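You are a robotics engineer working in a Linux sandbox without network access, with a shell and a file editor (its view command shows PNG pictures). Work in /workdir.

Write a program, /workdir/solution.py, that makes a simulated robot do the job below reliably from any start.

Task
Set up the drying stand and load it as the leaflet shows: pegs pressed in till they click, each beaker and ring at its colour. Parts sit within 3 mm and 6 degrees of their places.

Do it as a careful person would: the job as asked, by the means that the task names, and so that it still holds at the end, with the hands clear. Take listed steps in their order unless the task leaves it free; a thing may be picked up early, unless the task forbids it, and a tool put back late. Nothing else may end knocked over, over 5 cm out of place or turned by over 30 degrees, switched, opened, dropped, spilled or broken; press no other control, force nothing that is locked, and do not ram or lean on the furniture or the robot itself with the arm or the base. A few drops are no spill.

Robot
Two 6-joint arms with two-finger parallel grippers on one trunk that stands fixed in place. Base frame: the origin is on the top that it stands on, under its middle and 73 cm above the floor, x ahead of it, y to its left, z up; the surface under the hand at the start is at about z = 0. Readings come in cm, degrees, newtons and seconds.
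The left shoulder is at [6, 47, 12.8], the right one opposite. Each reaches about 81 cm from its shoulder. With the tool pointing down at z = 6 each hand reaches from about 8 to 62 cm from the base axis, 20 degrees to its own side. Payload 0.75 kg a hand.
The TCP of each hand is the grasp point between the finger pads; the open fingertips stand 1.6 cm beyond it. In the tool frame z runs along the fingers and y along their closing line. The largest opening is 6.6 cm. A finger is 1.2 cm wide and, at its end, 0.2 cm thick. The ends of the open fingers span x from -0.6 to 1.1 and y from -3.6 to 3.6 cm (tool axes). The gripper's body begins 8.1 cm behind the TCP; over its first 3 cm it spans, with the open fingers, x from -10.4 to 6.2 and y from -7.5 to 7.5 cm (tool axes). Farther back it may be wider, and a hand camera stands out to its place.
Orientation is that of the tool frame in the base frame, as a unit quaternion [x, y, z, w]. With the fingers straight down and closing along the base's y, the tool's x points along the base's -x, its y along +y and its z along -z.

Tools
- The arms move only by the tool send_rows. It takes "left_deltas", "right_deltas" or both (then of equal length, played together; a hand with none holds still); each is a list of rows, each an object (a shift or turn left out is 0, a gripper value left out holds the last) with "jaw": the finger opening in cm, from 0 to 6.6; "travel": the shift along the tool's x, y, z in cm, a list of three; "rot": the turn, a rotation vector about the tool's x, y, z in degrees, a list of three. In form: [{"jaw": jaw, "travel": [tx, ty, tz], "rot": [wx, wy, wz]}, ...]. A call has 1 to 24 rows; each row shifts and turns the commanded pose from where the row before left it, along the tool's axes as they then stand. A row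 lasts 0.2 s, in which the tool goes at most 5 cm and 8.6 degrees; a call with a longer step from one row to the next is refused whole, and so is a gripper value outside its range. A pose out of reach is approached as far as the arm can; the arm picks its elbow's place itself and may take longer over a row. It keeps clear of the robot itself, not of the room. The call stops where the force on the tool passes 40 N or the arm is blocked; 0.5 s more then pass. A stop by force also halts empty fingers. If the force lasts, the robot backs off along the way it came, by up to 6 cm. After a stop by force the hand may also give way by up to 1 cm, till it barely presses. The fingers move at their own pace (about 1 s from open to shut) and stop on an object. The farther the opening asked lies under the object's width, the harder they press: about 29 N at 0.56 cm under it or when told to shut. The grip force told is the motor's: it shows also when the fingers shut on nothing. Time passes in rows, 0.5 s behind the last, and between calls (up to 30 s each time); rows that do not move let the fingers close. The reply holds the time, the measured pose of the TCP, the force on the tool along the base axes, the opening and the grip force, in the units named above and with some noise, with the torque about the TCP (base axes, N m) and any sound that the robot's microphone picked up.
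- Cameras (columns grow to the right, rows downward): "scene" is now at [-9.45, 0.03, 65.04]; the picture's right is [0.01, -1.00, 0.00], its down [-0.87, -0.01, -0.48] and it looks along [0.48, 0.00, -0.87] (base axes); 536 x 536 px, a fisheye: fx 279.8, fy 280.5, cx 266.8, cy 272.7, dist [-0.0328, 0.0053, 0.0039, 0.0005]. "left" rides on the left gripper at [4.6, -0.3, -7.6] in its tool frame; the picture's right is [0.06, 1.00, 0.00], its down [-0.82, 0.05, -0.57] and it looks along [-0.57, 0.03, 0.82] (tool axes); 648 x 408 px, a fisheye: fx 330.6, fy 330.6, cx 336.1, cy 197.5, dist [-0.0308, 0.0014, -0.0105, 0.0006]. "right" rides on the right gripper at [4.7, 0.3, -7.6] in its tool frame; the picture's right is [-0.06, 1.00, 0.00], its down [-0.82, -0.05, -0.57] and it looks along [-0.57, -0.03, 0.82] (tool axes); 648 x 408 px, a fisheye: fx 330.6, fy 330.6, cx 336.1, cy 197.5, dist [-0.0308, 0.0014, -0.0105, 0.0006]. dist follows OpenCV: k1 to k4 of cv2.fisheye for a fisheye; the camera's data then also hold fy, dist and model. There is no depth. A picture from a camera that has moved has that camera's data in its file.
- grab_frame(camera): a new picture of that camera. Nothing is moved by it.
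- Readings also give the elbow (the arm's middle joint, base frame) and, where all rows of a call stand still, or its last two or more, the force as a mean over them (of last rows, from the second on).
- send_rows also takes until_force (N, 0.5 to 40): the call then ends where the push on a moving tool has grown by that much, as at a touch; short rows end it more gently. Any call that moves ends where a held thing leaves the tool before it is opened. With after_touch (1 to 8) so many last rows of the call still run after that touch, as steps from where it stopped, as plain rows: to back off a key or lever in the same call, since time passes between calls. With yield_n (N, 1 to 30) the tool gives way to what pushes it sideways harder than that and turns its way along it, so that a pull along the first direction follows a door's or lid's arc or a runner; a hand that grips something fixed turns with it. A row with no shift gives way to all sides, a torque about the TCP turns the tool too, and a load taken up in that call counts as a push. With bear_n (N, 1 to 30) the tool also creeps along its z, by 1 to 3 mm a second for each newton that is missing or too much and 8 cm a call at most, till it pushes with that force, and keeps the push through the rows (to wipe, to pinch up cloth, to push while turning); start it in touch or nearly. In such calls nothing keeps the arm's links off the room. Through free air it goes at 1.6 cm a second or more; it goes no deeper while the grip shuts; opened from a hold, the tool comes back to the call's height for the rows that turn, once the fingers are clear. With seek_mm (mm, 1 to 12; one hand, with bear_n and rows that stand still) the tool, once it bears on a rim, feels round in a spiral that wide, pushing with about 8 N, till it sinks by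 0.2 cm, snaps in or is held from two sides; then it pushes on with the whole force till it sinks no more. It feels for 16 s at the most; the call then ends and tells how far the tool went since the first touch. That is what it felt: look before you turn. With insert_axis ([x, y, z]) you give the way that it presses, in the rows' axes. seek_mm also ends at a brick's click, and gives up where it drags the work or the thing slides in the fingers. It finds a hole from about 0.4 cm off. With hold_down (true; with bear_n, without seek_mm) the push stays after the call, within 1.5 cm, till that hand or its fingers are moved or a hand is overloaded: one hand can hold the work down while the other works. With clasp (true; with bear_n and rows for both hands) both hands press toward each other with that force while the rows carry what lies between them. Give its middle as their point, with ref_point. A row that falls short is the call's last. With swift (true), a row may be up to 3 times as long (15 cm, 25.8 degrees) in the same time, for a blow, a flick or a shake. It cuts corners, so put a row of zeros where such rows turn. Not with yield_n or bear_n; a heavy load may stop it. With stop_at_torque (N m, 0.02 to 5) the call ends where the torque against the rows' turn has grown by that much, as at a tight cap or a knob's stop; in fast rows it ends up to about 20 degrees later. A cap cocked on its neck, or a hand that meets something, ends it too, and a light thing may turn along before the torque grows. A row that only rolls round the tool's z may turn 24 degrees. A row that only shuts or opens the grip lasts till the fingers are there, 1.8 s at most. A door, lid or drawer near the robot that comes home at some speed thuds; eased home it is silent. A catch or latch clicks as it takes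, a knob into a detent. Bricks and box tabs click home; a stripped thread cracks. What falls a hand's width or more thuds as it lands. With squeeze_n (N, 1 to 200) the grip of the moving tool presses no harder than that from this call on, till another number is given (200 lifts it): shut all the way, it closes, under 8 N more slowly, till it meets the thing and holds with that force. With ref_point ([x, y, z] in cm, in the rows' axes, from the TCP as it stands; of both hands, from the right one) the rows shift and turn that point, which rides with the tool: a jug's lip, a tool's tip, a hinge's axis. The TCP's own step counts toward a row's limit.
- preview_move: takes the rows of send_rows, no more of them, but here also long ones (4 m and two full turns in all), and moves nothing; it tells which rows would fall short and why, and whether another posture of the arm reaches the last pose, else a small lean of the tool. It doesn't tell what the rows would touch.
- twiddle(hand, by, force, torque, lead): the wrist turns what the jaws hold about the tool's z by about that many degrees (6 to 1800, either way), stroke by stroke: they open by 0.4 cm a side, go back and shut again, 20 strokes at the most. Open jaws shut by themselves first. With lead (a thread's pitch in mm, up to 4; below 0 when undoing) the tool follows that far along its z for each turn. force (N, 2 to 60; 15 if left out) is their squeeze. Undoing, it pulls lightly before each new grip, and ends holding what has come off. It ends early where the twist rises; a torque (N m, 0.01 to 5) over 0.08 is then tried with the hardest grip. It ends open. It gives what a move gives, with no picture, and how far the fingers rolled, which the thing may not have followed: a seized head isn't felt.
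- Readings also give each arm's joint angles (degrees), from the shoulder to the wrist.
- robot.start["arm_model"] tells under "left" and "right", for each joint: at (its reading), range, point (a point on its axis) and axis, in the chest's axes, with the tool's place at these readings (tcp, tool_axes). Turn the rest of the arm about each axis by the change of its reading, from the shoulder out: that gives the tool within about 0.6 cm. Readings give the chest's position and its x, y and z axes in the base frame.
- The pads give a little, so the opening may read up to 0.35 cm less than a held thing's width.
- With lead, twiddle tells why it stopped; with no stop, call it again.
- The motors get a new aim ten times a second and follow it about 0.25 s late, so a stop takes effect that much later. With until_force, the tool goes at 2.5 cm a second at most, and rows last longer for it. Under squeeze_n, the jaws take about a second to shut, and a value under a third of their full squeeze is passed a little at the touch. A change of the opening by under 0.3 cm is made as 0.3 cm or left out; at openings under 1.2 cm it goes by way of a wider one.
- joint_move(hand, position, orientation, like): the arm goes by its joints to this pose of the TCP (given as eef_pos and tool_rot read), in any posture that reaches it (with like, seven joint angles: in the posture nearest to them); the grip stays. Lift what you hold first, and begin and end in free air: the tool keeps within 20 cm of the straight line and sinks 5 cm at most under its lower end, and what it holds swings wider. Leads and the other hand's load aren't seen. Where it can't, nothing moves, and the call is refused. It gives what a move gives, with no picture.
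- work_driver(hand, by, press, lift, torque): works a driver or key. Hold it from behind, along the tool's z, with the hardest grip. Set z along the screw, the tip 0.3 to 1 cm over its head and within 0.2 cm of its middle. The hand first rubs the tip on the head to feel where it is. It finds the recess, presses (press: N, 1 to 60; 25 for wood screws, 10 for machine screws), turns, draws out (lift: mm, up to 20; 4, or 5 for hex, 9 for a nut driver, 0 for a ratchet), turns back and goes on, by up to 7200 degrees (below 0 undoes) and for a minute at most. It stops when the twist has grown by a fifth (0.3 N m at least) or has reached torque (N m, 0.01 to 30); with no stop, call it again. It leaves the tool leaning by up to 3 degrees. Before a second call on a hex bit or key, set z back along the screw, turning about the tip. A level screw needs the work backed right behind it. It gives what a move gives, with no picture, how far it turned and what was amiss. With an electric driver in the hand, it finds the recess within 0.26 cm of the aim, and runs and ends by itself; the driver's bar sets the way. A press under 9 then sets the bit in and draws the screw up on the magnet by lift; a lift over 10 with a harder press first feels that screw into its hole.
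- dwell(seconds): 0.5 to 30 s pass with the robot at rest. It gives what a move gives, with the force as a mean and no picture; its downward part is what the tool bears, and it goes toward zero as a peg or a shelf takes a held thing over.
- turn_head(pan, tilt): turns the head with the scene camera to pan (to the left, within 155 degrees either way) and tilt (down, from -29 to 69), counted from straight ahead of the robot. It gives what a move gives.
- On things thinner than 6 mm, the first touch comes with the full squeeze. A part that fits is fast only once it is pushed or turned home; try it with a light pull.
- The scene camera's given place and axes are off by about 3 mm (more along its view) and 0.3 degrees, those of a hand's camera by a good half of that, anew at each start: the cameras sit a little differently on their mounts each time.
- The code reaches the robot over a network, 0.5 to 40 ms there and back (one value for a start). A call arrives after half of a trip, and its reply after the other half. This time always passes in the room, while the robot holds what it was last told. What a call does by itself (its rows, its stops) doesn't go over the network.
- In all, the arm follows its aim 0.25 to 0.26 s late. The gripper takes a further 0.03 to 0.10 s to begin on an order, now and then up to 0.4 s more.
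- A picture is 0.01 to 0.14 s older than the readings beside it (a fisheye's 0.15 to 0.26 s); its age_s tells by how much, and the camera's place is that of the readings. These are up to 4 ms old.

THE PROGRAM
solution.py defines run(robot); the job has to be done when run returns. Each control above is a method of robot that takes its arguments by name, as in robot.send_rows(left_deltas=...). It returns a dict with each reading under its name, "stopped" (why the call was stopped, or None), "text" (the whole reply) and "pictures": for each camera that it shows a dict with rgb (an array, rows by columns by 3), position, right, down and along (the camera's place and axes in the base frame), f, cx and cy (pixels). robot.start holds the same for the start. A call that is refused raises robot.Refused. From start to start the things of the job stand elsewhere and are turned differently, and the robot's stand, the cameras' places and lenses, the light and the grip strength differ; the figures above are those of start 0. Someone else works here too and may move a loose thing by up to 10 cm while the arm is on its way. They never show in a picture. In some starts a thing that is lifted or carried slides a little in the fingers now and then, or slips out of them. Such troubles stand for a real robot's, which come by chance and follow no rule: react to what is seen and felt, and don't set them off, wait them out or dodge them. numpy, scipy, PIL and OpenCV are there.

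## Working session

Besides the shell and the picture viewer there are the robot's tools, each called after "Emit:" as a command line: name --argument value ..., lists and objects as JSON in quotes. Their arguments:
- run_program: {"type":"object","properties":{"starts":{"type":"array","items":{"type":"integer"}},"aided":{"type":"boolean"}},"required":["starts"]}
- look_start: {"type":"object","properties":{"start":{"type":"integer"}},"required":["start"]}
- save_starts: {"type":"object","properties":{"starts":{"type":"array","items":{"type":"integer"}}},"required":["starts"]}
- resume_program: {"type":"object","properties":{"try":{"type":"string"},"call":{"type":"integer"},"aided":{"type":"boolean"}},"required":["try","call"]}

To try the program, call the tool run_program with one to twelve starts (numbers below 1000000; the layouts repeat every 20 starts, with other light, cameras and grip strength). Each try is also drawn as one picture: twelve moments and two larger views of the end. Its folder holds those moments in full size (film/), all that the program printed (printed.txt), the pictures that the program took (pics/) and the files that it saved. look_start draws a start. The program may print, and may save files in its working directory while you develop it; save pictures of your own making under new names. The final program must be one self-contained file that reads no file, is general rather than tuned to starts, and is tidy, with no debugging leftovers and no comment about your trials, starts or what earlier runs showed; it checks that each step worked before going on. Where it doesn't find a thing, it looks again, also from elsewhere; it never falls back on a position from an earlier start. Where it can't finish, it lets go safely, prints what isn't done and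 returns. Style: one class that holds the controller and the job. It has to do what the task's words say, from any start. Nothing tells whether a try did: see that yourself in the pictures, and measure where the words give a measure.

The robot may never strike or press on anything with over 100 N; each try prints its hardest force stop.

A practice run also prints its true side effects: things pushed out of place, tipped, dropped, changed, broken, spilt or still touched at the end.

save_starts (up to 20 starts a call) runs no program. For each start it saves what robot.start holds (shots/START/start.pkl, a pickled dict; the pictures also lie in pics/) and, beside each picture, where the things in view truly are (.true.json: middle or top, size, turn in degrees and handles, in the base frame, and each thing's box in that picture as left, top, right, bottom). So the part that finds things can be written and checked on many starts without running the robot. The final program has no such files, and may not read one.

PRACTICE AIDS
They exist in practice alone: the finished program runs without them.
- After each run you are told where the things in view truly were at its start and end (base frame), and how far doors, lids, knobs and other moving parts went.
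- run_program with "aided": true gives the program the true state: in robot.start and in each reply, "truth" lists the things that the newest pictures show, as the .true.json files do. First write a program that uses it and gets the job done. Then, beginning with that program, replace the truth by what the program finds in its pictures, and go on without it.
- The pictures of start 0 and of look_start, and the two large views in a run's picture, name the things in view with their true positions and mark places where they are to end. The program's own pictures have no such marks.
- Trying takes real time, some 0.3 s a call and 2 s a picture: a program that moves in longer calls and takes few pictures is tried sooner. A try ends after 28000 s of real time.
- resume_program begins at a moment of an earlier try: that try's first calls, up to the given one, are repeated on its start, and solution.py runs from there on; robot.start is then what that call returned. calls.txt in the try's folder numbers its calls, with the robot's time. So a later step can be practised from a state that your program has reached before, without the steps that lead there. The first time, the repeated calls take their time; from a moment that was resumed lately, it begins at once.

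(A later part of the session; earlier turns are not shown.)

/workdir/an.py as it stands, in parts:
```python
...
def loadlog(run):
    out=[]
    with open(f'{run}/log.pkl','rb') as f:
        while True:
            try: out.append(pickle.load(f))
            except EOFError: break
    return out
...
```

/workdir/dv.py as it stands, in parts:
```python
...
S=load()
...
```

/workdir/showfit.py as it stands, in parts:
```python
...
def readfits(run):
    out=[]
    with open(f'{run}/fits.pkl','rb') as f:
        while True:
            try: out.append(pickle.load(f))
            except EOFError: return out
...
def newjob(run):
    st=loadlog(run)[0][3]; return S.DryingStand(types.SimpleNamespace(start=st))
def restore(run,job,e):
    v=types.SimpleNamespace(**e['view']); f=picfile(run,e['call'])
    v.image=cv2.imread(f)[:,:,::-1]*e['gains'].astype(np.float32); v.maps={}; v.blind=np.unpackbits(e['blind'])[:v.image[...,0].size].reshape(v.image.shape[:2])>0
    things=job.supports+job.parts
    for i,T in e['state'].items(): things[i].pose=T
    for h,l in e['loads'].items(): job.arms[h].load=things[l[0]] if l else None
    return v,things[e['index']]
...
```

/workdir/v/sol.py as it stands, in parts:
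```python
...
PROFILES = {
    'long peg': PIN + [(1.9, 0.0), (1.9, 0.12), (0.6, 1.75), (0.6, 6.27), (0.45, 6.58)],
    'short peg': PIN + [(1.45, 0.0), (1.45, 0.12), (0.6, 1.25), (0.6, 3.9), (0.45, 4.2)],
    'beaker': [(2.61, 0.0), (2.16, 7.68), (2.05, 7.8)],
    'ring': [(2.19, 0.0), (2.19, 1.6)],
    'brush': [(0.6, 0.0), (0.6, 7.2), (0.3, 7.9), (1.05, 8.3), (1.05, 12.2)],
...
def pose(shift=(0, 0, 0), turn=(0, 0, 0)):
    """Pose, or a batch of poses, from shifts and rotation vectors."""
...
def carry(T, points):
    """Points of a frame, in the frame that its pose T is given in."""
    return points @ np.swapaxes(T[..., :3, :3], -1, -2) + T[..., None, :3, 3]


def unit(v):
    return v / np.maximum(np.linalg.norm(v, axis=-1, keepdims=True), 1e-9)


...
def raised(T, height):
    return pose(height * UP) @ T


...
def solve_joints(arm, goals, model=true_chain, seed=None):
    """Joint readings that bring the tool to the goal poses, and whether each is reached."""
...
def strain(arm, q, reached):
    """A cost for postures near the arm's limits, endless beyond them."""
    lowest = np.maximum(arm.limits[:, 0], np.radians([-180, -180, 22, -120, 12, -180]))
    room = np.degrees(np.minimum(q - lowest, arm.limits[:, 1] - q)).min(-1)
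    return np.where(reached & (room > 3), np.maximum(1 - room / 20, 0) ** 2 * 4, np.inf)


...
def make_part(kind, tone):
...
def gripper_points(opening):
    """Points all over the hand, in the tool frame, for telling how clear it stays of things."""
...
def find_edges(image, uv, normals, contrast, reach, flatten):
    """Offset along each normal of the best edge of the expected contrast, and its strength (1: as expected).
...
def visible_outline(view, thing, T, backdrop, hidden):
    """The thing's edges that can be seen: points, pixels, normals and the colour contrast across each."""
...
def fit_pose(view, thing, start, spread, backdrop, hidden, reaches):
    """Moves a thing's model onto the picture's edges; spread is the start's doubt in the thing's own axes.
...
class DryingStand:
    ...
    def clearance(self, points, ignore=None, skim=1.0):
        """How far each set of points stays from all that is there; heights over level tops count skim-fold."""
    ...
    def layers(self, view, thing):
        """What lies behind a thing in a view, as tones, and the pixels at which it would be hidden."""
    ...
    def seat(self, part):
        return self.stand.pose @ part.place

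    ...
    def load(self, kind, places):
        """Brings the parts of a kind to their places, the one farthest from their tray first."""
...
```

```bash
cd /workdir && cat > t44.py <<'E'
"""refits all near brush views with other profiles; errors against the truth"""
from showfit import *
import collections
data=[]
for run in sorted(glob.glob('runs/013*')+glob.glob('runs/014*')):
    job=newjob(run); F=readfits(run); log={n:d for n,name,kw,d in loadlog(run)}; things=job.supports+job.parts
    first=[e for e in F if things[e['index']].name=='long peg'][0]
    st=[t for n in sorted(log) if n<=first['call'] for t in log[n].get('truth') or [] if 'base' in t['name']][-1]
    M=first['state'][2]@np.linalg.inv(S.pose(st['centre'][:2]+[0],np.radians(st['yaw'])*S.UP))
    seen=set(); k=0
    for e in F:
        th=things[e['index']]
        if th.name!='brush' or e['view']['camera']=='scene' or e['fit']['pose'] is None or e['call'] in seen or e['fit']['share']<.85: continue
        seen.add(e['call']); held=any(l==[e['index']] for l in e['loads'].values()); B=e['fit']['pose']; cam=e['view']['pose']
        tr=[S.carry(M,np.array(t['centre'],float))[0] for t in log[e['call']].get('truth') or [] if 'brush' in t['name']]
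        if not tr or np.linalg.norm(tr[0]-S.carry(B,6.1*S.UP)[0])>1.5 or np.linalg.norm(tr[0]-cam[:3,3])>19: continue
        k+=held
        if k>3: continue
        v,thing=restore(run,job,e); v.image=v.image.astype(np.float32); thing.pose=B; back,hid=job.layers(v,thing)
        data.append((v,back,hid,B,tr[0],held))
pickle.dump(data,open('v/brush.pkl','wb'))
# mean offsets by height at the true place
rows=[]
for v,back,hid,B,true,held in data:
    T=B.copy(); T[:3,3]+=true-S.carry(B,6.1*S.UP)[0]-[0,0,.06]
    th=S.make_part('brush','green'); p,uv,n,c=S.visible_outline(v,th,T,back,hid)
    o,s=S.find_edges(v.image,uv,n,c,7,th.flatten); loc=S.carry(np.linalg.inv(T),p); d=np.linalg.norm(p-v.pose[:3,3],axis=1)
    for l,oo,ss,dd,nn in zip(loc,o,s,d,n):
        if ss>.3: rows.append((held,l[2],abs(nn[1])>.8,np.sign(nn[0]),oo*dd/330*10,oo))
R=np.array(rows,float)
for held in (0,1):
    for lo,hi,end in ((-1,.01,1),(.01,2,0),(2,4,0),(4,6,0),(6,7.19,0),(7.21,7.89,0),(7.89,8,1)):
        m=(R[:,0]==held)&(R[:,1]>lo)&(R[:,1]<hi)&(R[:,2]==end)
        if m.sum()>3: print(held,lo,hi,m.sum(),'mm',np.array([np.median(R[m&(R[:,3]==s),4]) for s in (-1,1)]),'px',np.array([np.median(R[m&(R[:,3]==s),5]) for s in (-1,1)]))
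E
python3 t44.py 2>&1 | grep -v -i warn
```

```text
0 2 4 16 mm [-0.1  -2.04] px [-0.21 -4.34]
0 4 6 236 mm [-0.21 -0.46] px [-0.47 -1.02]
0 6 7.19 131 mm [-0.11 -0.33] px [-0.25 -0.74]
0 7.21 7.89 81 mm [-0.17 -0.35] px [-0.39 -0.81]
1 -1 0.01 30 mm [-0.35 -0.83] px [-1.01 -2.38]
1 0.01 2 302 mm [ 0.04 -0.01] px [ 0.14 -0.02]
1 2 4 450 mm [-0.07  0.06] px [-0.23  0.21]
1 4 6 38 mm [-0.19  0.25] px [-0.71  0.86]
1 6 7.19 21 mm [1.53 1.79] px [6.44 7.39]
1 7.21 7.89 216 mm [0.06 0.05] px [0.27 0.22]
```

```bash
cd /workdir && cat > t45.py <<'E'
from showfit import *
data=pickle.load(open('v/brush.pkl','rb'))
head=[(1.05, 8.3), (1.05, 12.2)]
for prof,flat in [([(0.6,0),(0.6,7.2),(0.3,7.9)],.7),([(0.6,0),(0.6,7.2),(0.3,7.9)],0),([(0.5,0),(0.6,.1),(0.6,7.2),(0.3,7.9)],.7),([(0.45,0),(0.6,.15),(0.6,7.2),(0.3,7.8)],.7),([(0.5,0),(0.6,.1),(0.6,7.2),(0.3,7.8)],.7),([(0.5,0),(0.6,.1),(0.6,7.2),(0.36,7.8)],.7),([(0.5,0),(0.6,.1),(0.6,7.0),(0.3,7.8)],.7),([(0.5,0),(0.6,.1),(0.6,7.1),(0.3,7.7)],.7)]:
    S.PROFILES['brush']=prof+head; th=S.make_part('brush','green'); th.flatten=flat; E=[[],[]]
    for v,back,hid,B,true,held in data:
        T=B
        for _ in range(3): f=S.fit_pose(v,th,T,S.IN_HAND if held else S.STANDING,back,hid,(5,3,2)); T=f.pose
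        est=S.carry(T,6.1*S.UP)[0]; al=S.unit(v.pose[:3,2]*[1,1,0]); ri=np.cross(al,S.UP)
        E[held].append(np.r_[(est-true)@ri*10,(est-true)@al*10,(est-true)[2]*10,f.share,T[:3,2]@al*57])
    print(prof,flat)
    for e in E: print('    ',np.mean(e,0),np.std(e,0))
E
python3 t45.py
```

```text
[(0.6, 0), (0.6, 7.2), (0.3, 7.9)] 0.7
     [ 0.3   5.61 -3.53  0.99 -0.44] [1.33 2.55 1.08 0.02 0.7 ]
     [ 0.11  2.69 -1.49  0.98 -0.09] [0.95 1.75 0.63 0.03 1.07]
[(0.6, 0), (0.6, 7.2), (0.3, 7.9)] 0
     [ 0.34  2.36 -1.97  0.99 -0.51] [1.29 1.49 0.76 0.03 0.7 ]
     [ 0.12  1.04 -0.99  0.98 -1.02] [0.95 1.23 0.61 0.04 0.74]
[(0.5, 0), (0.6, 0.1), (0.6, 7.2), (0.3, 7.9)] 0.7
     [ 0.3   5.66 -3.51  0.99 -0.44] [1.33 2.59 1.06 0.02 0.71]
     [ 0.12  2.79 -1.54  0.97  0.43] [0.95 1.7  0.63 0.04 1.21]
[(0.45, 0), (0.6, 0.15), (0.6, 7.2), (0.3, 7.8)] 0.7
     [ 0.3   5.69 -3.19  1.   -0.38] [1.33 2.61 1.07 0.02 0.72]
     [ 0.13  2.88 -1.03  0.97  0.96] [0.96 1.66 0.64 0.05 1.44]
[(0.5, 0), (0.6, 0.1), (0.6, 7.2), (0.3, 7.8)] 0.7
     [ 0.3   5.68 -3.18  1.   -0.38] [1.32 2.62 1.09 0.02 0.72]
     [ 0.13  2.88 -1.02  0.97  0.77] [0.96 1.68 0.63 0.05 1.38]
[(0.5, 0), (0.6, 0.1), (0.6, 7.2), (0.36, 7.8)] 0.7
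     [ 0.3   5.75 -3.57  0.99 -0.39] [1.33 2.62 1.1  0.02 0.72]
     [ 0.12  2.73 -1.71  0.97  0.3 ] [0.95 1.71 0.65 0.04 1.21]
[(0.5, 0), (0.6, 0.1), (0.6, 7.0), (0.3, 7.8)] 0.7
     [ 0.29  5.92 -1.94  0.99 -0.37] [1.32 2.59 1.07 0.02 0.72]
     [ 0.12  2.75 -0.29  0.95  0.86] [0.95 1.66 0.74 0.05 1.33]
[(0.5, 0), (0.6, 0.1), (0.6, 7.1), (0.3, 7.7)] 0.7
     [ 0.3   5.8  -2.23  0.99 -0.35] [1.32 2.6  1.06 0.02 0.72]
     [ 0.13  2.94 -0.06  0.96  1.2 ] [0.96 1.65 0.65 0.05 1.49]
```

```bash
cd /workdir && python3 - <<'E'
s=open('t45.py').read()
a=s.index('for prof,flat in'); b=s.index(':\n',a)
s=s[:a]+"for prof,flat in [(p,f) for p in ([(0.6,0),(0.6,7.2),(0.3,7.9)],[(0.5,0),(0.6,.1),(0.6,7.2),(0.3,7.85)],[(0.5,0),(0.6,.1),(0.6,7.2),(0.35,7.8)]) for f in (0,-.4,-.8)]"+s[b:]
open('t45.py','w').write(s)
E
python3 t45.py
```

```text
[(0.6, 0), (0.6, 7.2), (0.3, 7.9)] 0
     [ 0.34  2.36 -1.97  0.99 -0.51] [1.29 1.49 0.76 0.03 0.7 ]
     [ 0.12  1.04 -0.99  0.98 -1.02] [0.95 1.23 0.61 0.04 0.74]
[(0.6, 0), (0.6, 7.2), (0.3, 7.9)] -0.4
     [ 0.36  1.09 -1.31  0.99 -0.5 ] [1.29 1.49 0.69 0.02 0.72]
     [ 0.13  0.39 -0.81  0.98 -1.37] [0.95 1.19 0.61 0.04 0.71]
[(0.6, 0), (0.6, 7.2), (0.3, 7.9)] -0.8
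     [ 0.38  0.01 -0.8   0.99 -0.49] [1.29 1.52 0.67 0.03 0.73]
     [ 0.13 -0.09 -0.67  0.97 -1.63] [0.95 1.21 0.62 0.05 0.73]
[(0.5, 0), (0.6, 0.1), (0.6, 7.2), (0.3, 7.85)] 0
     [ 0.34  2.59 -1.77  0.99 -0.45] [1.3  1.55 0.72 0.02 0.73]
     [ 0.13  1.33 -0.78  0.98 -0.15] [0.95 1.22 0.6  0.05 1.08]
[(0.5, 0), (0.6, 0.1), (0.6, 7.2), (0.3, 7.85)] -0.4
     [ 0.36  1.13 -1.15  0.99 -0.46] [1.29 1.47 0.69 0.03 0.73]
     [ 0.13  0.74 -0.6   0.98 -0.49] [0.95 1.15 0.62 0.05 1.01]
[(0.5, 0), (0.6, 0.1), (0.6, 7.2), (0.3, 7.85)] -0.8
     [ 0.38  0.03 -0.64  0.99 -0.43] [1.29 1.61 0.69 0.02 0.73]
     [ 0.13  0.25 -0.46  0.98 -0.77] [0.95 1.13 0.63 0.05 0.95]
[(0.5, 0), (0.6, 0.1), (0.6, 7.2), (0.35, 7.8)] 0
     [ 0.34  2.56 -1.96  0.99 -0.46] [1.3  1.54 0.78 0.02 0.73]
     [ 0.12  1.21 -1.09  0.98 -0.45] [0.95 1.2  0.62 0.04 0.96]
[(0.5, 0), (0.6, 0.1), (0.6, 7.2), (0.35, 7.8)] -0.4
     [ 0.36  1.14 -1.33  0.99 -0.47] [1.29 1.53 0.73 0.02 0.73]
     [ 0.12  0.62 -0.9   0.98 -0.75] [0.95 1.14 0.63 0.05 0.89]
[(0.5, 0), (0.6, 0.1), (0.6, 7.2), (0.35, 7.8)] -0.8
     [ 0.38  0.03 -0.83  0.99 -0.46] [1.29 1.59 0.7  0.02 0.73]
     [ 0.12  0.13 -0.75  0.98 -1.04] [0.95 1.16 0.64 0.05 0.86]
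```

```bash
cd /workdir && cat > t46.py <<'E'
"""collects near views of beakers, rings and pegs with their true places"""
from showfit import *
data=[]
for run in sorted(glob.glob('runs/013*')+glob.glob('runs/014*')):
    job=newjob(run); F=readfits(run); log={n:d for n,name,kw,d in loadlog(run)}; things=job.supports+job.parts
    first=[e for e in F if things[e['index']].name=='long peg'][0]
    st=[t for n in sorted(log) if n<=first['call'] for t in log[n].get('truth') or [] if 'base' in t['name']][-1]
    M=first['state'][2]@np.linalg.inv(S.pose(st['centre'][:2]+[0],np.radians(st['yaw'])*S.UP)); seen=set()
    for e in F:
        th=things[e['index']]
        if th.kind not in('beaker','ring') or e['view']['camera']=='scene' or e['fit']['pose'] is None or (e['call'],e['index']) in seen or e['fit']['share']<.7: continue
        seen.add((e['call'],e['index'])); held=any(l==[e['index']] for l in e['loads'].values()); B=e['fit']['pose']; cam=e['view']['pose']
        name=th.name.replace(' ring',' beaker ring'); mid=3.9 if th.kind=='beaker' else .8
        tr=[S.carry(M,np.array(t['centre'],float))[0] for t in log[e['call']].get('truth') or [] if t['name']==name]
        if not tr or np.linalg.norm(tr[0]-S.carry(B,mid*S.UP)[0])>1 or np.linalg.norm(tr[0]-cam[:3,3])>19 or np.linalg.norm((B-e['state'][2])[:2,3])>14: continue
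        v,thing=restore(run,job,e); thing.pose=B; back,hid=job.layers(v,thing); v.image=v.image.astype(np.float16); del v.blind
        data.append((v,back,hid,B,tr[0],held,th.name,mid))
print(len(data))
import collections
for flat in (.7,0,-.8):
    E=collections.defaultdict(list)
    for v,back,hid,B,true,held,name,mid in data:
        th=S.make_part(*name.split()[::-1]); th.flatten=flat; T=B; w=types.SimpleNamespace(**vars(v)); w.image=v.image.astype(np.float32)
        for _ in range(2): f=S.fit_pose(w,th,T,S.IN_HAND if held else S.STANDING,back,hid,(4,2)); T=f.pose
        est=S.carry(T,mid*S.UP)[0]; al=S.unit(v.pose[:3,2]*[1,1,0]); ri=np.cross(al,S.UP)
        E[name.split()[1],held,name.split()[0]].append(np.r_[(est-true)@ri*10,(est-true)@al*10,(est-true)[2]*10,f.share])
    print('flatten',flat)
    for k in sorted(E): print('   ',k,len(E[k]),np.mean(E[k],0),np.std(E[k],0))
E
python3 t46.py
```

```text
226
flatten 0.7
    ('beaker', False, 'blue') 12 [ 0.09  0.43 -0.41  0.93] [0.24 0.69 0.45 0.05]
    ('beaker', False, 'pink') 16 [ 0.32 -0.55  0.77  0.98] [0.74 0.95 0.83 0.03]
    ('beaker', False, 'yellow') 12 [ 0.01 -0.33  0.4   0.97] [0.53 0.83 0.73 0.04]
    ('beaker', True, 'blue') 24 [-0.12  0.02 -0.43  0.92] [0.37 0.59 0.35 0.07]
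    ('beaker', True, 'pink') 30 [ 0.19 -0.35  0.25  0.96] [0.5  0.76 0.66 0.06]
    ('beaker', True, 'yellow') 24 [-0.1  -0.38  0.    0.96] [0.52 0.66 0.56 0.04]
    ('ring', False, 'blue') 9 [0.08 0.04 0.19 0.69] [0.39 0.4  0.58 0.08]
    ('ring', False, 'pink') 11 [-0.04 -0.95  1.81  0.78] [0.35 0.74 0.28 0.05]
    ('ring', False, 'yellow') 10 [ 0.1  -0.42  1.18  0.78] [0.34 0.36 0.43 0.05]
    ('ring', True, 'blue') 22 [-0.21  0.21 -0.13  0.86] [0.44 0.49 0.52 0.07]
    ('ring', True, 'pink') 21 [-0.02 -0.25  0.5   0.81] [0.35 0.75 0.52 0.05]
    ('ring', True, 'yellow') 35 [-0.09 -0.29  0.29  0.87] [0.31 0.56 0.51 0.07]
flatten 0
    ('beaker', False, 'blue') 12 [ 0.1   0.41 -0.55  0.88] [0.23 0.6  0.31 0.07]
    ('beaker', False, 'pink') 16 [ 0.34 -0.16  0.3   0.96] [0.74 0.83 0.62 0.03]
    ('beaker', False, 'yellow') 12 [ 0.06  0.5  -0.97  0.98] [0.53 0.5  0.54 0.02]
    ('beaker', True, 'blue') 24 [-0.14  0.16 -0.5   0.9 ] [0.38 0.54 0.36 0.07]
    ('beaker', True, 'pink') 30 [ 0.19 -0.13  0.05  0.92] [0.51 0.72 0.56 0.09]
    ('beaker', True, 'yellow') 24 [-0.13  0.1  -0.41  0.97] [0.54 0.54 0.4  0.04]
    ('ring', False, 'blue') 9 [0.11 0.02 0.11 0.62] [0.38 0.4  0.44 0.12]
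    ('ring', False, 'pink') 11 [-0.03 -0.58  1.06  0.74] [0.36 0.74 0.21 0.03]
    ('ring', False, 'yellow') 10 [ 0.09  0.33 -0.37  0.77] [0.34 0.49 0.57 0.04]
    ('ring', True, 'blue') 22 [-0.22  0.2  -0.1   0.85] [0.46 0.43 0.39 0.08]
    ('ring', True, 'pink') 21 [-0.01 -0.09  0.26  0.8 ] [0.33 0.78 0.41 0.06]
    ('ring', True, 'yellow') 35 [-0.1   0.12 -0.41  0.87] [0.35 0.45 0.43 0.05]
flatten -0.8
    ('beaker', False, 'blue') 12 [ 0.09  0.37 -0.7   0.85] [0.24 0.57 0.41 0.08]
    ('beaker', False, 'pink') 16 [ 0.35  0.18 -0.13  0.94] [0.74 0.76 0.46 0.04]
    ('beaker', False, 'yellow') 12 [ 0.11  0.95 -1.86  0.97] [0.55 0.49 0.64 0.03]
    ('beaker', True, 'blue') 24 [-0.17  0.22 -0.51  0.89] [0.37 0.56 0.38 0.09]
    ('beaker', True, 'pink') 30 [ 0.19  0.03 -0.05  0.88] [0.52 0.74 0.53 0.1 ]
    ('beaker', True, 'yellow') 24 [-0.16  0.41 -0.7   0.96] [0.55 0.56 0.4  0.06]
    ('ring', False, 'blue') 9 [0.17 0.01 0.   0.56] [0.34 0.4  0.35 0.15]
    ('ring', False, 'pink') 11 [-0.01 -0.17  0.23  0.73] [0.37 0.72 0.27 0.03]
    ('ring', False, 'yellow') 10 [ 0.11  0.83 -1.64  0.75] [0.32 0.51 0.48 0.04]
    ('ring', True, 'blue') 22 [-0.22  0.16 -0.03  0.84] [0.47 0.41 0.34 0.09]
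    ('ring', True, 'pink') 21 [-0.    0.02  0.07  0.78] [0.33 0.81 0.43 0.08]
    ('ring', True, 'yellow') 35 [-0.12  0.25 -0.69  0.84] [0.39 0.5  0.6  0.06]
```

```bash
cd /workdir && for s in 44 51; do echo "=== $s"; grep -B26 -A14 -m1 "short peg did not go" runs/014_start$s/dbg.txt | cut -c1-150; done; echo; grep -B14 -A22 -m1 "fingers missed" runs/014_start44/dbg.txt | cut -c1-150
```

```text
=== 44
   glide [-0.37  0.45 -2.6 ] [-0.1, 0.8, -7.1]
[183 right]
   hold short peg 0.95 62 [ 0.75 -0.12 -0.13  0.59 -0.03  0.  ] 1.05
[185 right]
   hold short peg 0.90 60 [ 0.05  0.    0.25 -0.24  0.04 -0.  ] 1.05
   sight stand 0.92 218 [-0.36 -0.95  0.15 -0.18 -0.03 -0.21]
   glide [-2.89 -0.53  2.73] [8.4, 15.0, 3.7]
   creep 3.8 [-2.93 -0.36  0.  ] [8.4, 15.0, 3.7] 0.0
   creep -3.4 [-1.85  1.43  0.  ] [12.3, 19.9, 0.5] 0.0
[188 right]
   hold short peg 0.97 68 [ 0.61 -0.28 -0.08 -0.44 -0.34  0.  ] 1.05
   sight stand 0.84 218 [ 0.41  0.42 -1.03 -0.06 -0.11  0.02]
   creep 8.2 [-1.62  1.58  0.  ] [12.3, 19.9, 0.5] 0.0
   creep 8.3 [0.24 0.88 0.  ] [7.0, 11.1, 0.1] 0.0
   creep 8.3 [0.24 0.88 0.  ] [-1.4, -1.9, -0.7] 0.0
   creep 8.6 [-0.29 -0.33  0.  ] [2.3, 2.7, 1.8] 0.0
   creep 6.8 [-0.47 -1.22  0.  ] [7.1, 12.8, 2.8] 0.0
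   creep 6.7 [-0.56 -1.47  0.  ] [11.3, 19.4, 5.6] 0.5
   creep 6.7 [-0.48 -1.5   0.  ] [11.1, 19.6, 7.2] 0.9
   creep 6.6 [-0.53 -1.37  0.  ] [11.2, 20.7, 7.5] 1.4
   creep 6.6 [-0.57 -1.44  0.  ] [10.9, 20.7, 6.6] 1.8
   creep 6.3 [ 0.1  -0.77  0.  ] [12.0, 20.6, 7.4] 2.3
   creep 6.2 [ 0.1  -0.79  0.  ] [12.1, 20.1, 7.7] 3.5
   creep 6.2 [ 0.07 -0.74  0.  ] [9.0, 17.0, 9.4] 4.6
   creep 6.2 [ 0.12 -0.73  0.  ] [7.6, 14.2, 12.3] 5.9
   creep 6.3 [-0.14 -0.88  0.  ] [8.2, 13.4, 12.2] 7.1
Setback: the short peg did not go into its place
   (state 202 )
   (state 202 )
   glide [ 1.66  3.42 12.89] [-10.9, -17.8, -3.2]
   glide [0.34 0.26 4.35] [6.3, 10.2, -0.9]
[205 right]
   hold short peg 0.93 65 [-0.45  0.03  0.22  0.4   0.13 -0.  ] 1.04
[207 right]
   hold short peg 0.94 65 [-0.29  0.39  0.42 -0.03 -0.06  0.  ] 1.04
   sight stand 0.91 212 [-0.77 -0.28  1.09 -0.02  0.07  0.06]
   glide [ 1.47 -2.02 -2.93] [-0.9, -1.2, 3.6]
   creep 9.4 [ 1.58 -2.4   0.  ] [-0.9, -1.2, 3.6] 0.0
   creep 5.7 [-0.92 -0.24  0.  ] [4.5, 8.0, 4.3] 0.4
   creep 0.2 [-0.19  1.16  0.  ] [5.6, 11.2, 2.7] 0.0
[211 right]
=== 51
   creep 0.0 [0.24 0.98 0.  ] [2.2, 0.7, 4.2] 3.5
   gripped 1.08 23.2
   (state 246 )
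   glide [2.47 1.93 1.45] [1.2, 0.5, -7.2]
[248 right]
   hold short peg 1.00 64 [ 0.29 -0.08 -1.   -0.23  0.88 -0.  ] 1.08
[250 right]
   hold short peg 0.93 55 [-0.12  0.23 -0.25 -0.1  -0.19 -0.  ] 1.08
   sight stand 0.85 307 [-0.16 -0.28 -1.1  -0.35  0.18  0.  ]
   glide [-0.63 -1.43  2.53] [7.4, 15.7, 0.0]
   creep 4.0 [-0.79 -1.4   0.  ] [7.4, 15.7, 0.0] 0.0
   creep 2.0 [-0.05 -0.35  0.  ] [6.5, 16.2, -1.1] 0.0
   creep 2.0 [-0.16 -0.46  0.  ] [5.8, 13.5, -1.4] 0.0
   creep -0.0 [-0.05 -0.19  0.  ] [6.8, 16.7, -0.2] 0.0
[255 right]
   hold short peg 0.93 57 [ 0.26 -0.13 -0.51 -0.22  0.04 -0.  ] 1.08
   sight stand 0.85 284 [ 0.23  0.36  0.31 -0.04  0.12 -0.04]
   creep 9.7 [-0.24 -0.25  0.  ] [6.8, 16.7, -0.2] 0.0
   creep 8.2 [-0.74 -1.02  0.  ] [6.0, 12.3, 0.5] 0.0
   creep 6.9 [-0.31 -0.56  0.  ] [5.7, 14.7, -0.1] 0.0
   creep 5.1 [-0.22 -0.64  0.  ] [5.5, 13.0, 1.0] 0.0
   creep 3.7 [-0.14 -0.84  0.  ] [4.9, 12.9, 1.0] 0.0
   creep 3.5 [-0.26 -0.83  0.  ] [4.1, 11.2, 5.3] 1.8
   creep 3.5 [-0.2  -0.86  0.  ] [3.1, 9.5, 8.1] 3.7
   creep 3.0 [-0.21 -0.77  0.  ] [3.5, 9.0, 8.3] 5.4
   creep 3.0 [-0.27 -0.84  0.  ] [3.3, 8.6, 10.4] 7.4
Setback: the short peg did not go into its place
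   (state 264 )
   (state 264 )
   glide [0.91 2.79 6.19] [0.1, 1.5, -7.0]
[266 right]
   hold short peg 0.94 58 [-0.1  -0.04  0.1  -0.1  -0.3  -0.  ] 1.08
[268 right]
   hold short peg 0.90 54 [ 0.28  0.34 -0.06 -0.28  0.44 -0.  ] 1.08
   sight stand 0.84 304 [-0.25  0.01  0.34  0.03 -0.07  0.05]
   glide [-0.47 -2.82 -4.55] [0.9, 1.9, 4.6]
   creep 11.0 [-0.9  -3.32  0.  ] [0.9, 1.9, 4.6] 0.0
   creep 5.2 [ 0.35 -0.38  0.  ] [3.2, 5.6, 2.6] 0.0
   creep 2.8 [0.36 0.2  0.  ] [1.9, 5.5, 3.4] 0.0
   creep 1.4 [ 0.24 -0.21  0.  ] [1.4, 4.4, 2.8] 0.0
[273 right]

   sight pink ring 0.95 91 [-0.23  0.51  0.68 -0.29  0.44 -0.  ]
   glide [ 1.64 -2.7  -1.11] [-6.1, 4.2, 0.8]
   creep 11.6 [ 1.45 -2.56  0.43] [-6.1, 4.2, 0.8] 0.0
   creep 9.7 [ 0.65 -1.69  0.24] [-6.0, 5.2, 1.2] 0.0
   creep 8.8 [-0.68 -0.76 -0.03] [-6.0, 5.7, 1.1] 0.0
   creep 6.5 [-1.42  0.34 -0.23] [-3.8, 3.7, 2.2] 0.0
   creep 6.2 [-2.09  1.2  -0.4 ] [-2.2, 2.6, 3.0] 0.0
   creep 6.2 [-2.68  2.06 -0.56] [1.7, -1.2, 3.6] 0.0
   creep 4.6 [-1.11  0.84 -0.23] [4.0, -1.8, 2.6] 0.0
   creep 4.1 [-0.83  0.74 -0.18] [2.7, -1.8, 3.5] 0.0
   creep 3.6 [-0.85  0.85 -0.2 ] [1.4, 0.5, 4.8] 3.6
   creep 2.2 [0.48 0.05 0.06] [2.1, -0.9, 5.7] 2.9
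   creep -0.2 [ 0.77 -0.13  0.12] [0.3, 0.2, 4.2] 4.9
   gripped 0.0 25.3
Setback: the fingers missed the pink ring
   glide [-0.24 -1.01 -1.34] [1.1, 0.6, -6.9]
   (state 477 )
PICK pink ring left 10 0.2
[479 left]
   sight pink ring 0.00 0 [ 0.  0.  0. -0.  0. -0.]
[481 left]
   sight beaker tray 0.95 115 [-0.04  0.2  -0.32 -0.06 -0.02 -0.07]
   sight pink ring 0.00 0 [ 0.  0.  0. -0.  0.  0.]
   search pink ring 0.89 58 (array([30.86, 35.31,  0.66]), np.float64(0.8114167774777465))
Setback: the pink ring was not where it had been
   (state 481 )
PICK pink ring left 10 0.7
[483 left]
   sight pink ring 0.89 86 [-0.12 -0.35 -0.67  0.65 -0.36 -0.  ]
   glide [-0.13 -0.08  0.39] [2.5, 0.7, 3.3]
   creep 9.6 [-0.05 -0.1   0.01] [2.5, 0.7, 3.3] 0.0
   creep 7.4 [ 0.62 -0.6   0.14] [1.5, 0.3, 5.1] 8.1
   creep 4.9 [-0.2  -0.34  0.04] [2.3, 0.1, 4.9] 5.6
   creep 1.2 [ 0.1  -0.22  0.04] [1.5, 0.0, 3.8] 0.0
   gripped 4.32 7.6
   (state 488 )
   glide [ 2.84 -1.07 -0.51] [1.6, 0.1, -6.4]
```

```bash
cd /workdir && grep -B16 -A50 -m1 "lay badly" runs/014_start48/dbg.txt | grep -v creep | cut -c1-170
```

```text
[260 right]
   sight short peg 1.00 75 [-0.94 -0.62 -0.4  -0.22  0.31 -0.  ]
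   glide [-0.36 -1.38 -0.27] [11.4, 7.8, -2.4]
   gripped 1.05 32.9
   (state 267 )
   glide [2.16 1.69 0.85] [2.2, 1.3, -6.9]
[269 right]
   hold short peg 0.87 59 [-1.09 -0.68 -0.06 -1.48 -0.63 -0.  ] 1.05
   glide [-0.54 -2.6  -1.11] [1.8, 1.3, 4.5]
   glide [0.27 1.79 4.07] [-15.5, -13.2, -2.9]
Setback: the short peg lay badly in the fingers
   (state 273 )
PICK short peg left 30 3.0
[277 left]
   sight short peg 0.97 74 [-1.39 -2.22 -2.61  1.55  0.34  0.  ]
   glide [-2.52 -2.41  6.49] [-10.6, 19.5, -0.5]
   glide [-0.34  0.23  3.32] [-3.7, 7.9, -3.4]
   gripped 1.05 33.2
   (state 295 )
   glide [ 0.78 -1.36  7.37] [1.1, -2.5, -6.8]
   glide [-0.02 -0.29 -1.09] [3.6, -6.4, -5.4]
[298 left]
   hold short peg 0.90 61 [ 1.    0.72 -1.39  0.77 -1.02  0.  ] 1.05
[300 left]
   hold short peg 0.90 62 [ 0.61  0.19 -0.25  0.2  -0.37 -0.  ] 1.05
   sight stand 0.95 224 [ 0.85 -1.11 -0.17  0.09 -0.02 -0.22]
   glide [1.54 0.69 2.48] [1.3, -1.1, 3.7]
[304 left]
   hold short peg 0.87 62 [ 0.11 -0.    0.02  0.05 -0.7   0.  ] 1.05
   sight stand 0.91 174 [-0.5  -0.16  0.17  0.09 -0.05  0.03]
   before read [0.17 0.39 5.82] lean [ 0.37 -1.28] e [-0.17  0.82  0.13 -0.28  0.25  0.42] [0.2, -1.3, 8.3]
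   press [ 0.26 -0.32  0.    1.33  0.04 -0.  ] z 5.8 [0.2, -1.3, 8.3]
   press [ 0.63 -0.09  0.    0.75 -0.   -0.25] z 4.9 [-3.2, 2.9, 8.1]
   press [0.51 0.33 0.   0.17 0.11 0.07] z 4.3 [-2.7, 1.6, 10.3]
   press [ 1.03  0.11  0.   -0.08 -0.13 -0.01] z 3.7 [-2.5, 1.3, 12.4]
```

```bash
cd /workdir && grep "PICK" runs/014_start48/dbg.txt; cat > t47.py <<'E'
from showfit import *
run='runs/014_start48'; job=newjob(run); vars(job).update(pickle.load(open(run+'/state_267.pkl','rb')))
log={n:d for n,name,kw,d in loadlog(run)}; job.now=log[268]
e=[e for e in readfits(run) if e['call']==269][0]; arm=job.arms['right']; part=arm.load
for hold in (arm.hold,np.linalg.inv(e['view']['tool'])@e['fit']['pose']):
    spins = S.pose(turn=np.outer(np.radians(np.arange(0, 360, 10)), S.UP)); tools=job.seat(part)@spins@np.linalg.inv(hold)
    st=[]
    for goals in (S.raised(tools,3.3),tools@S.pose(S.RETREAT),tools):
        q,r=S.solve_joints(arm,goals); st.append(S.strain(arm,q,r))
    shape=S.gripper_points(3.6); shape=np.vstack([shape, shape[::3] + S.RETREAT / 2, shape[1::3] + S.RETREAT])
    room=job.clearance(S.carry(tools,shape),ignore=part,skim=5)
    for i in range(36):
        if np.isfinite([s[i] for s in st]).any(): print(i*10,np.array([s[i] for s in st]),room[i],np.degrees(q[i]))
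    print()
for n in range(268,298):
    for t in log[n].get('truth') or []:
        if 'short' in t['name'] and log[n].get('pictures') and t['foot_top_z'][0]<.8: print(n,t)
E
python3 t47.py
```

```text
PICK long peg right 0 0.2
PICK long peg right 10 0.6
PICK long peg right 10 0.7
PICK short peg right 20 1.6
PICK short peg right 20 2.2
PICK short peg right 20 3.8
PICK short peg left 30 3.0
PICK pink beaker left 20 0.9
PICK blue beaker left 10 0.2
PICK yellow beaker left 10 0.0
PICK pink ring left 10 0.2
PICK yellow ring left 10 0.5
PICK blue ring left 10 0.6
PICK brush right 40 4.7
0 [ inf 0.53  inf] 1.2614938 [ 52.15  66.12  16.    10.24  85.75 -42.19]
280 [ inf 1.33  inf] 0.9965048 [ 60.14  66.13  16.   -16.48  87.44  44.64]
290 [ inf 0.02 2.71] 0.6895415 [ 59.31  60.82  25.53 -13.95  79.31  35.35]
300 [ inf 0.   0.91] 0.9937365 [ 58.36  57.29  32.46 -10.88  74.09  24.79]
310 [1.93 0.   0.37] 1.1871891 [57.31 55.52 35.93 -7.3  71.16 13.41]
320 [1.45 0.   0.23] 1.2575197 [56.21 54.84 37.23 -3.42 69.99  1.59]
330 [1.64 0.   0.28] 1.4328384 [ 55.1   55.14  36.67   0.52  70.48 -10.3 ]
340 [2.77 0.   0.62] 1.418725 [ 54.02  56.45  34.12   4.25  72.68 -21.9 ]
350 [ inf 0.   1.72] 1.4163513 [ 53.03  59.14  28.87   7.54  76.85 -32.83]

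0 [ inf 1.47  inf] 1.4488477 [ 52.65  62.23  21.35   8.85  84.36 -42.15]
290 [ inf 0.59  inf] 0.9098541 [ 59.13  68.74  16.   -12.89  88.95  33.44]
300 [ inf 0.01  inf] 1.1790401 [ 58.28  61.35  24.14 -10.13  79.81  23.93]
310 [ inf 0.   1.62] 1.3904123 [57.35 58.76 29.26 -6.96 76.16 13.04]
320 [ inf 0.   1.16] 1.4385277 [56.36 57.75 31.23 -3.53 74.69  1.68]
330 [ inf 0.   1.22] 1.6644106 [55.36 57.9  30.95 -0.03 74.99 -9.78]
340 [ inf 0.   1.87] 1.6485205 [ 54.38  59.24  28.33   3.31  77.08 -21.01]
350 [ inf 0.11  inf] 1.6461258 [ 53.47  62.52  21.86   6.31  81.66 -31.61]

277 {'name': 'short drying peg', 'centre': [38.6, -12.2, 2.8], 'size': [2.9, 2.9, 5.5], 'yaw': -93.0, 'tilt': 0, 'foot_top_z': [0.0, 5.5]}
```

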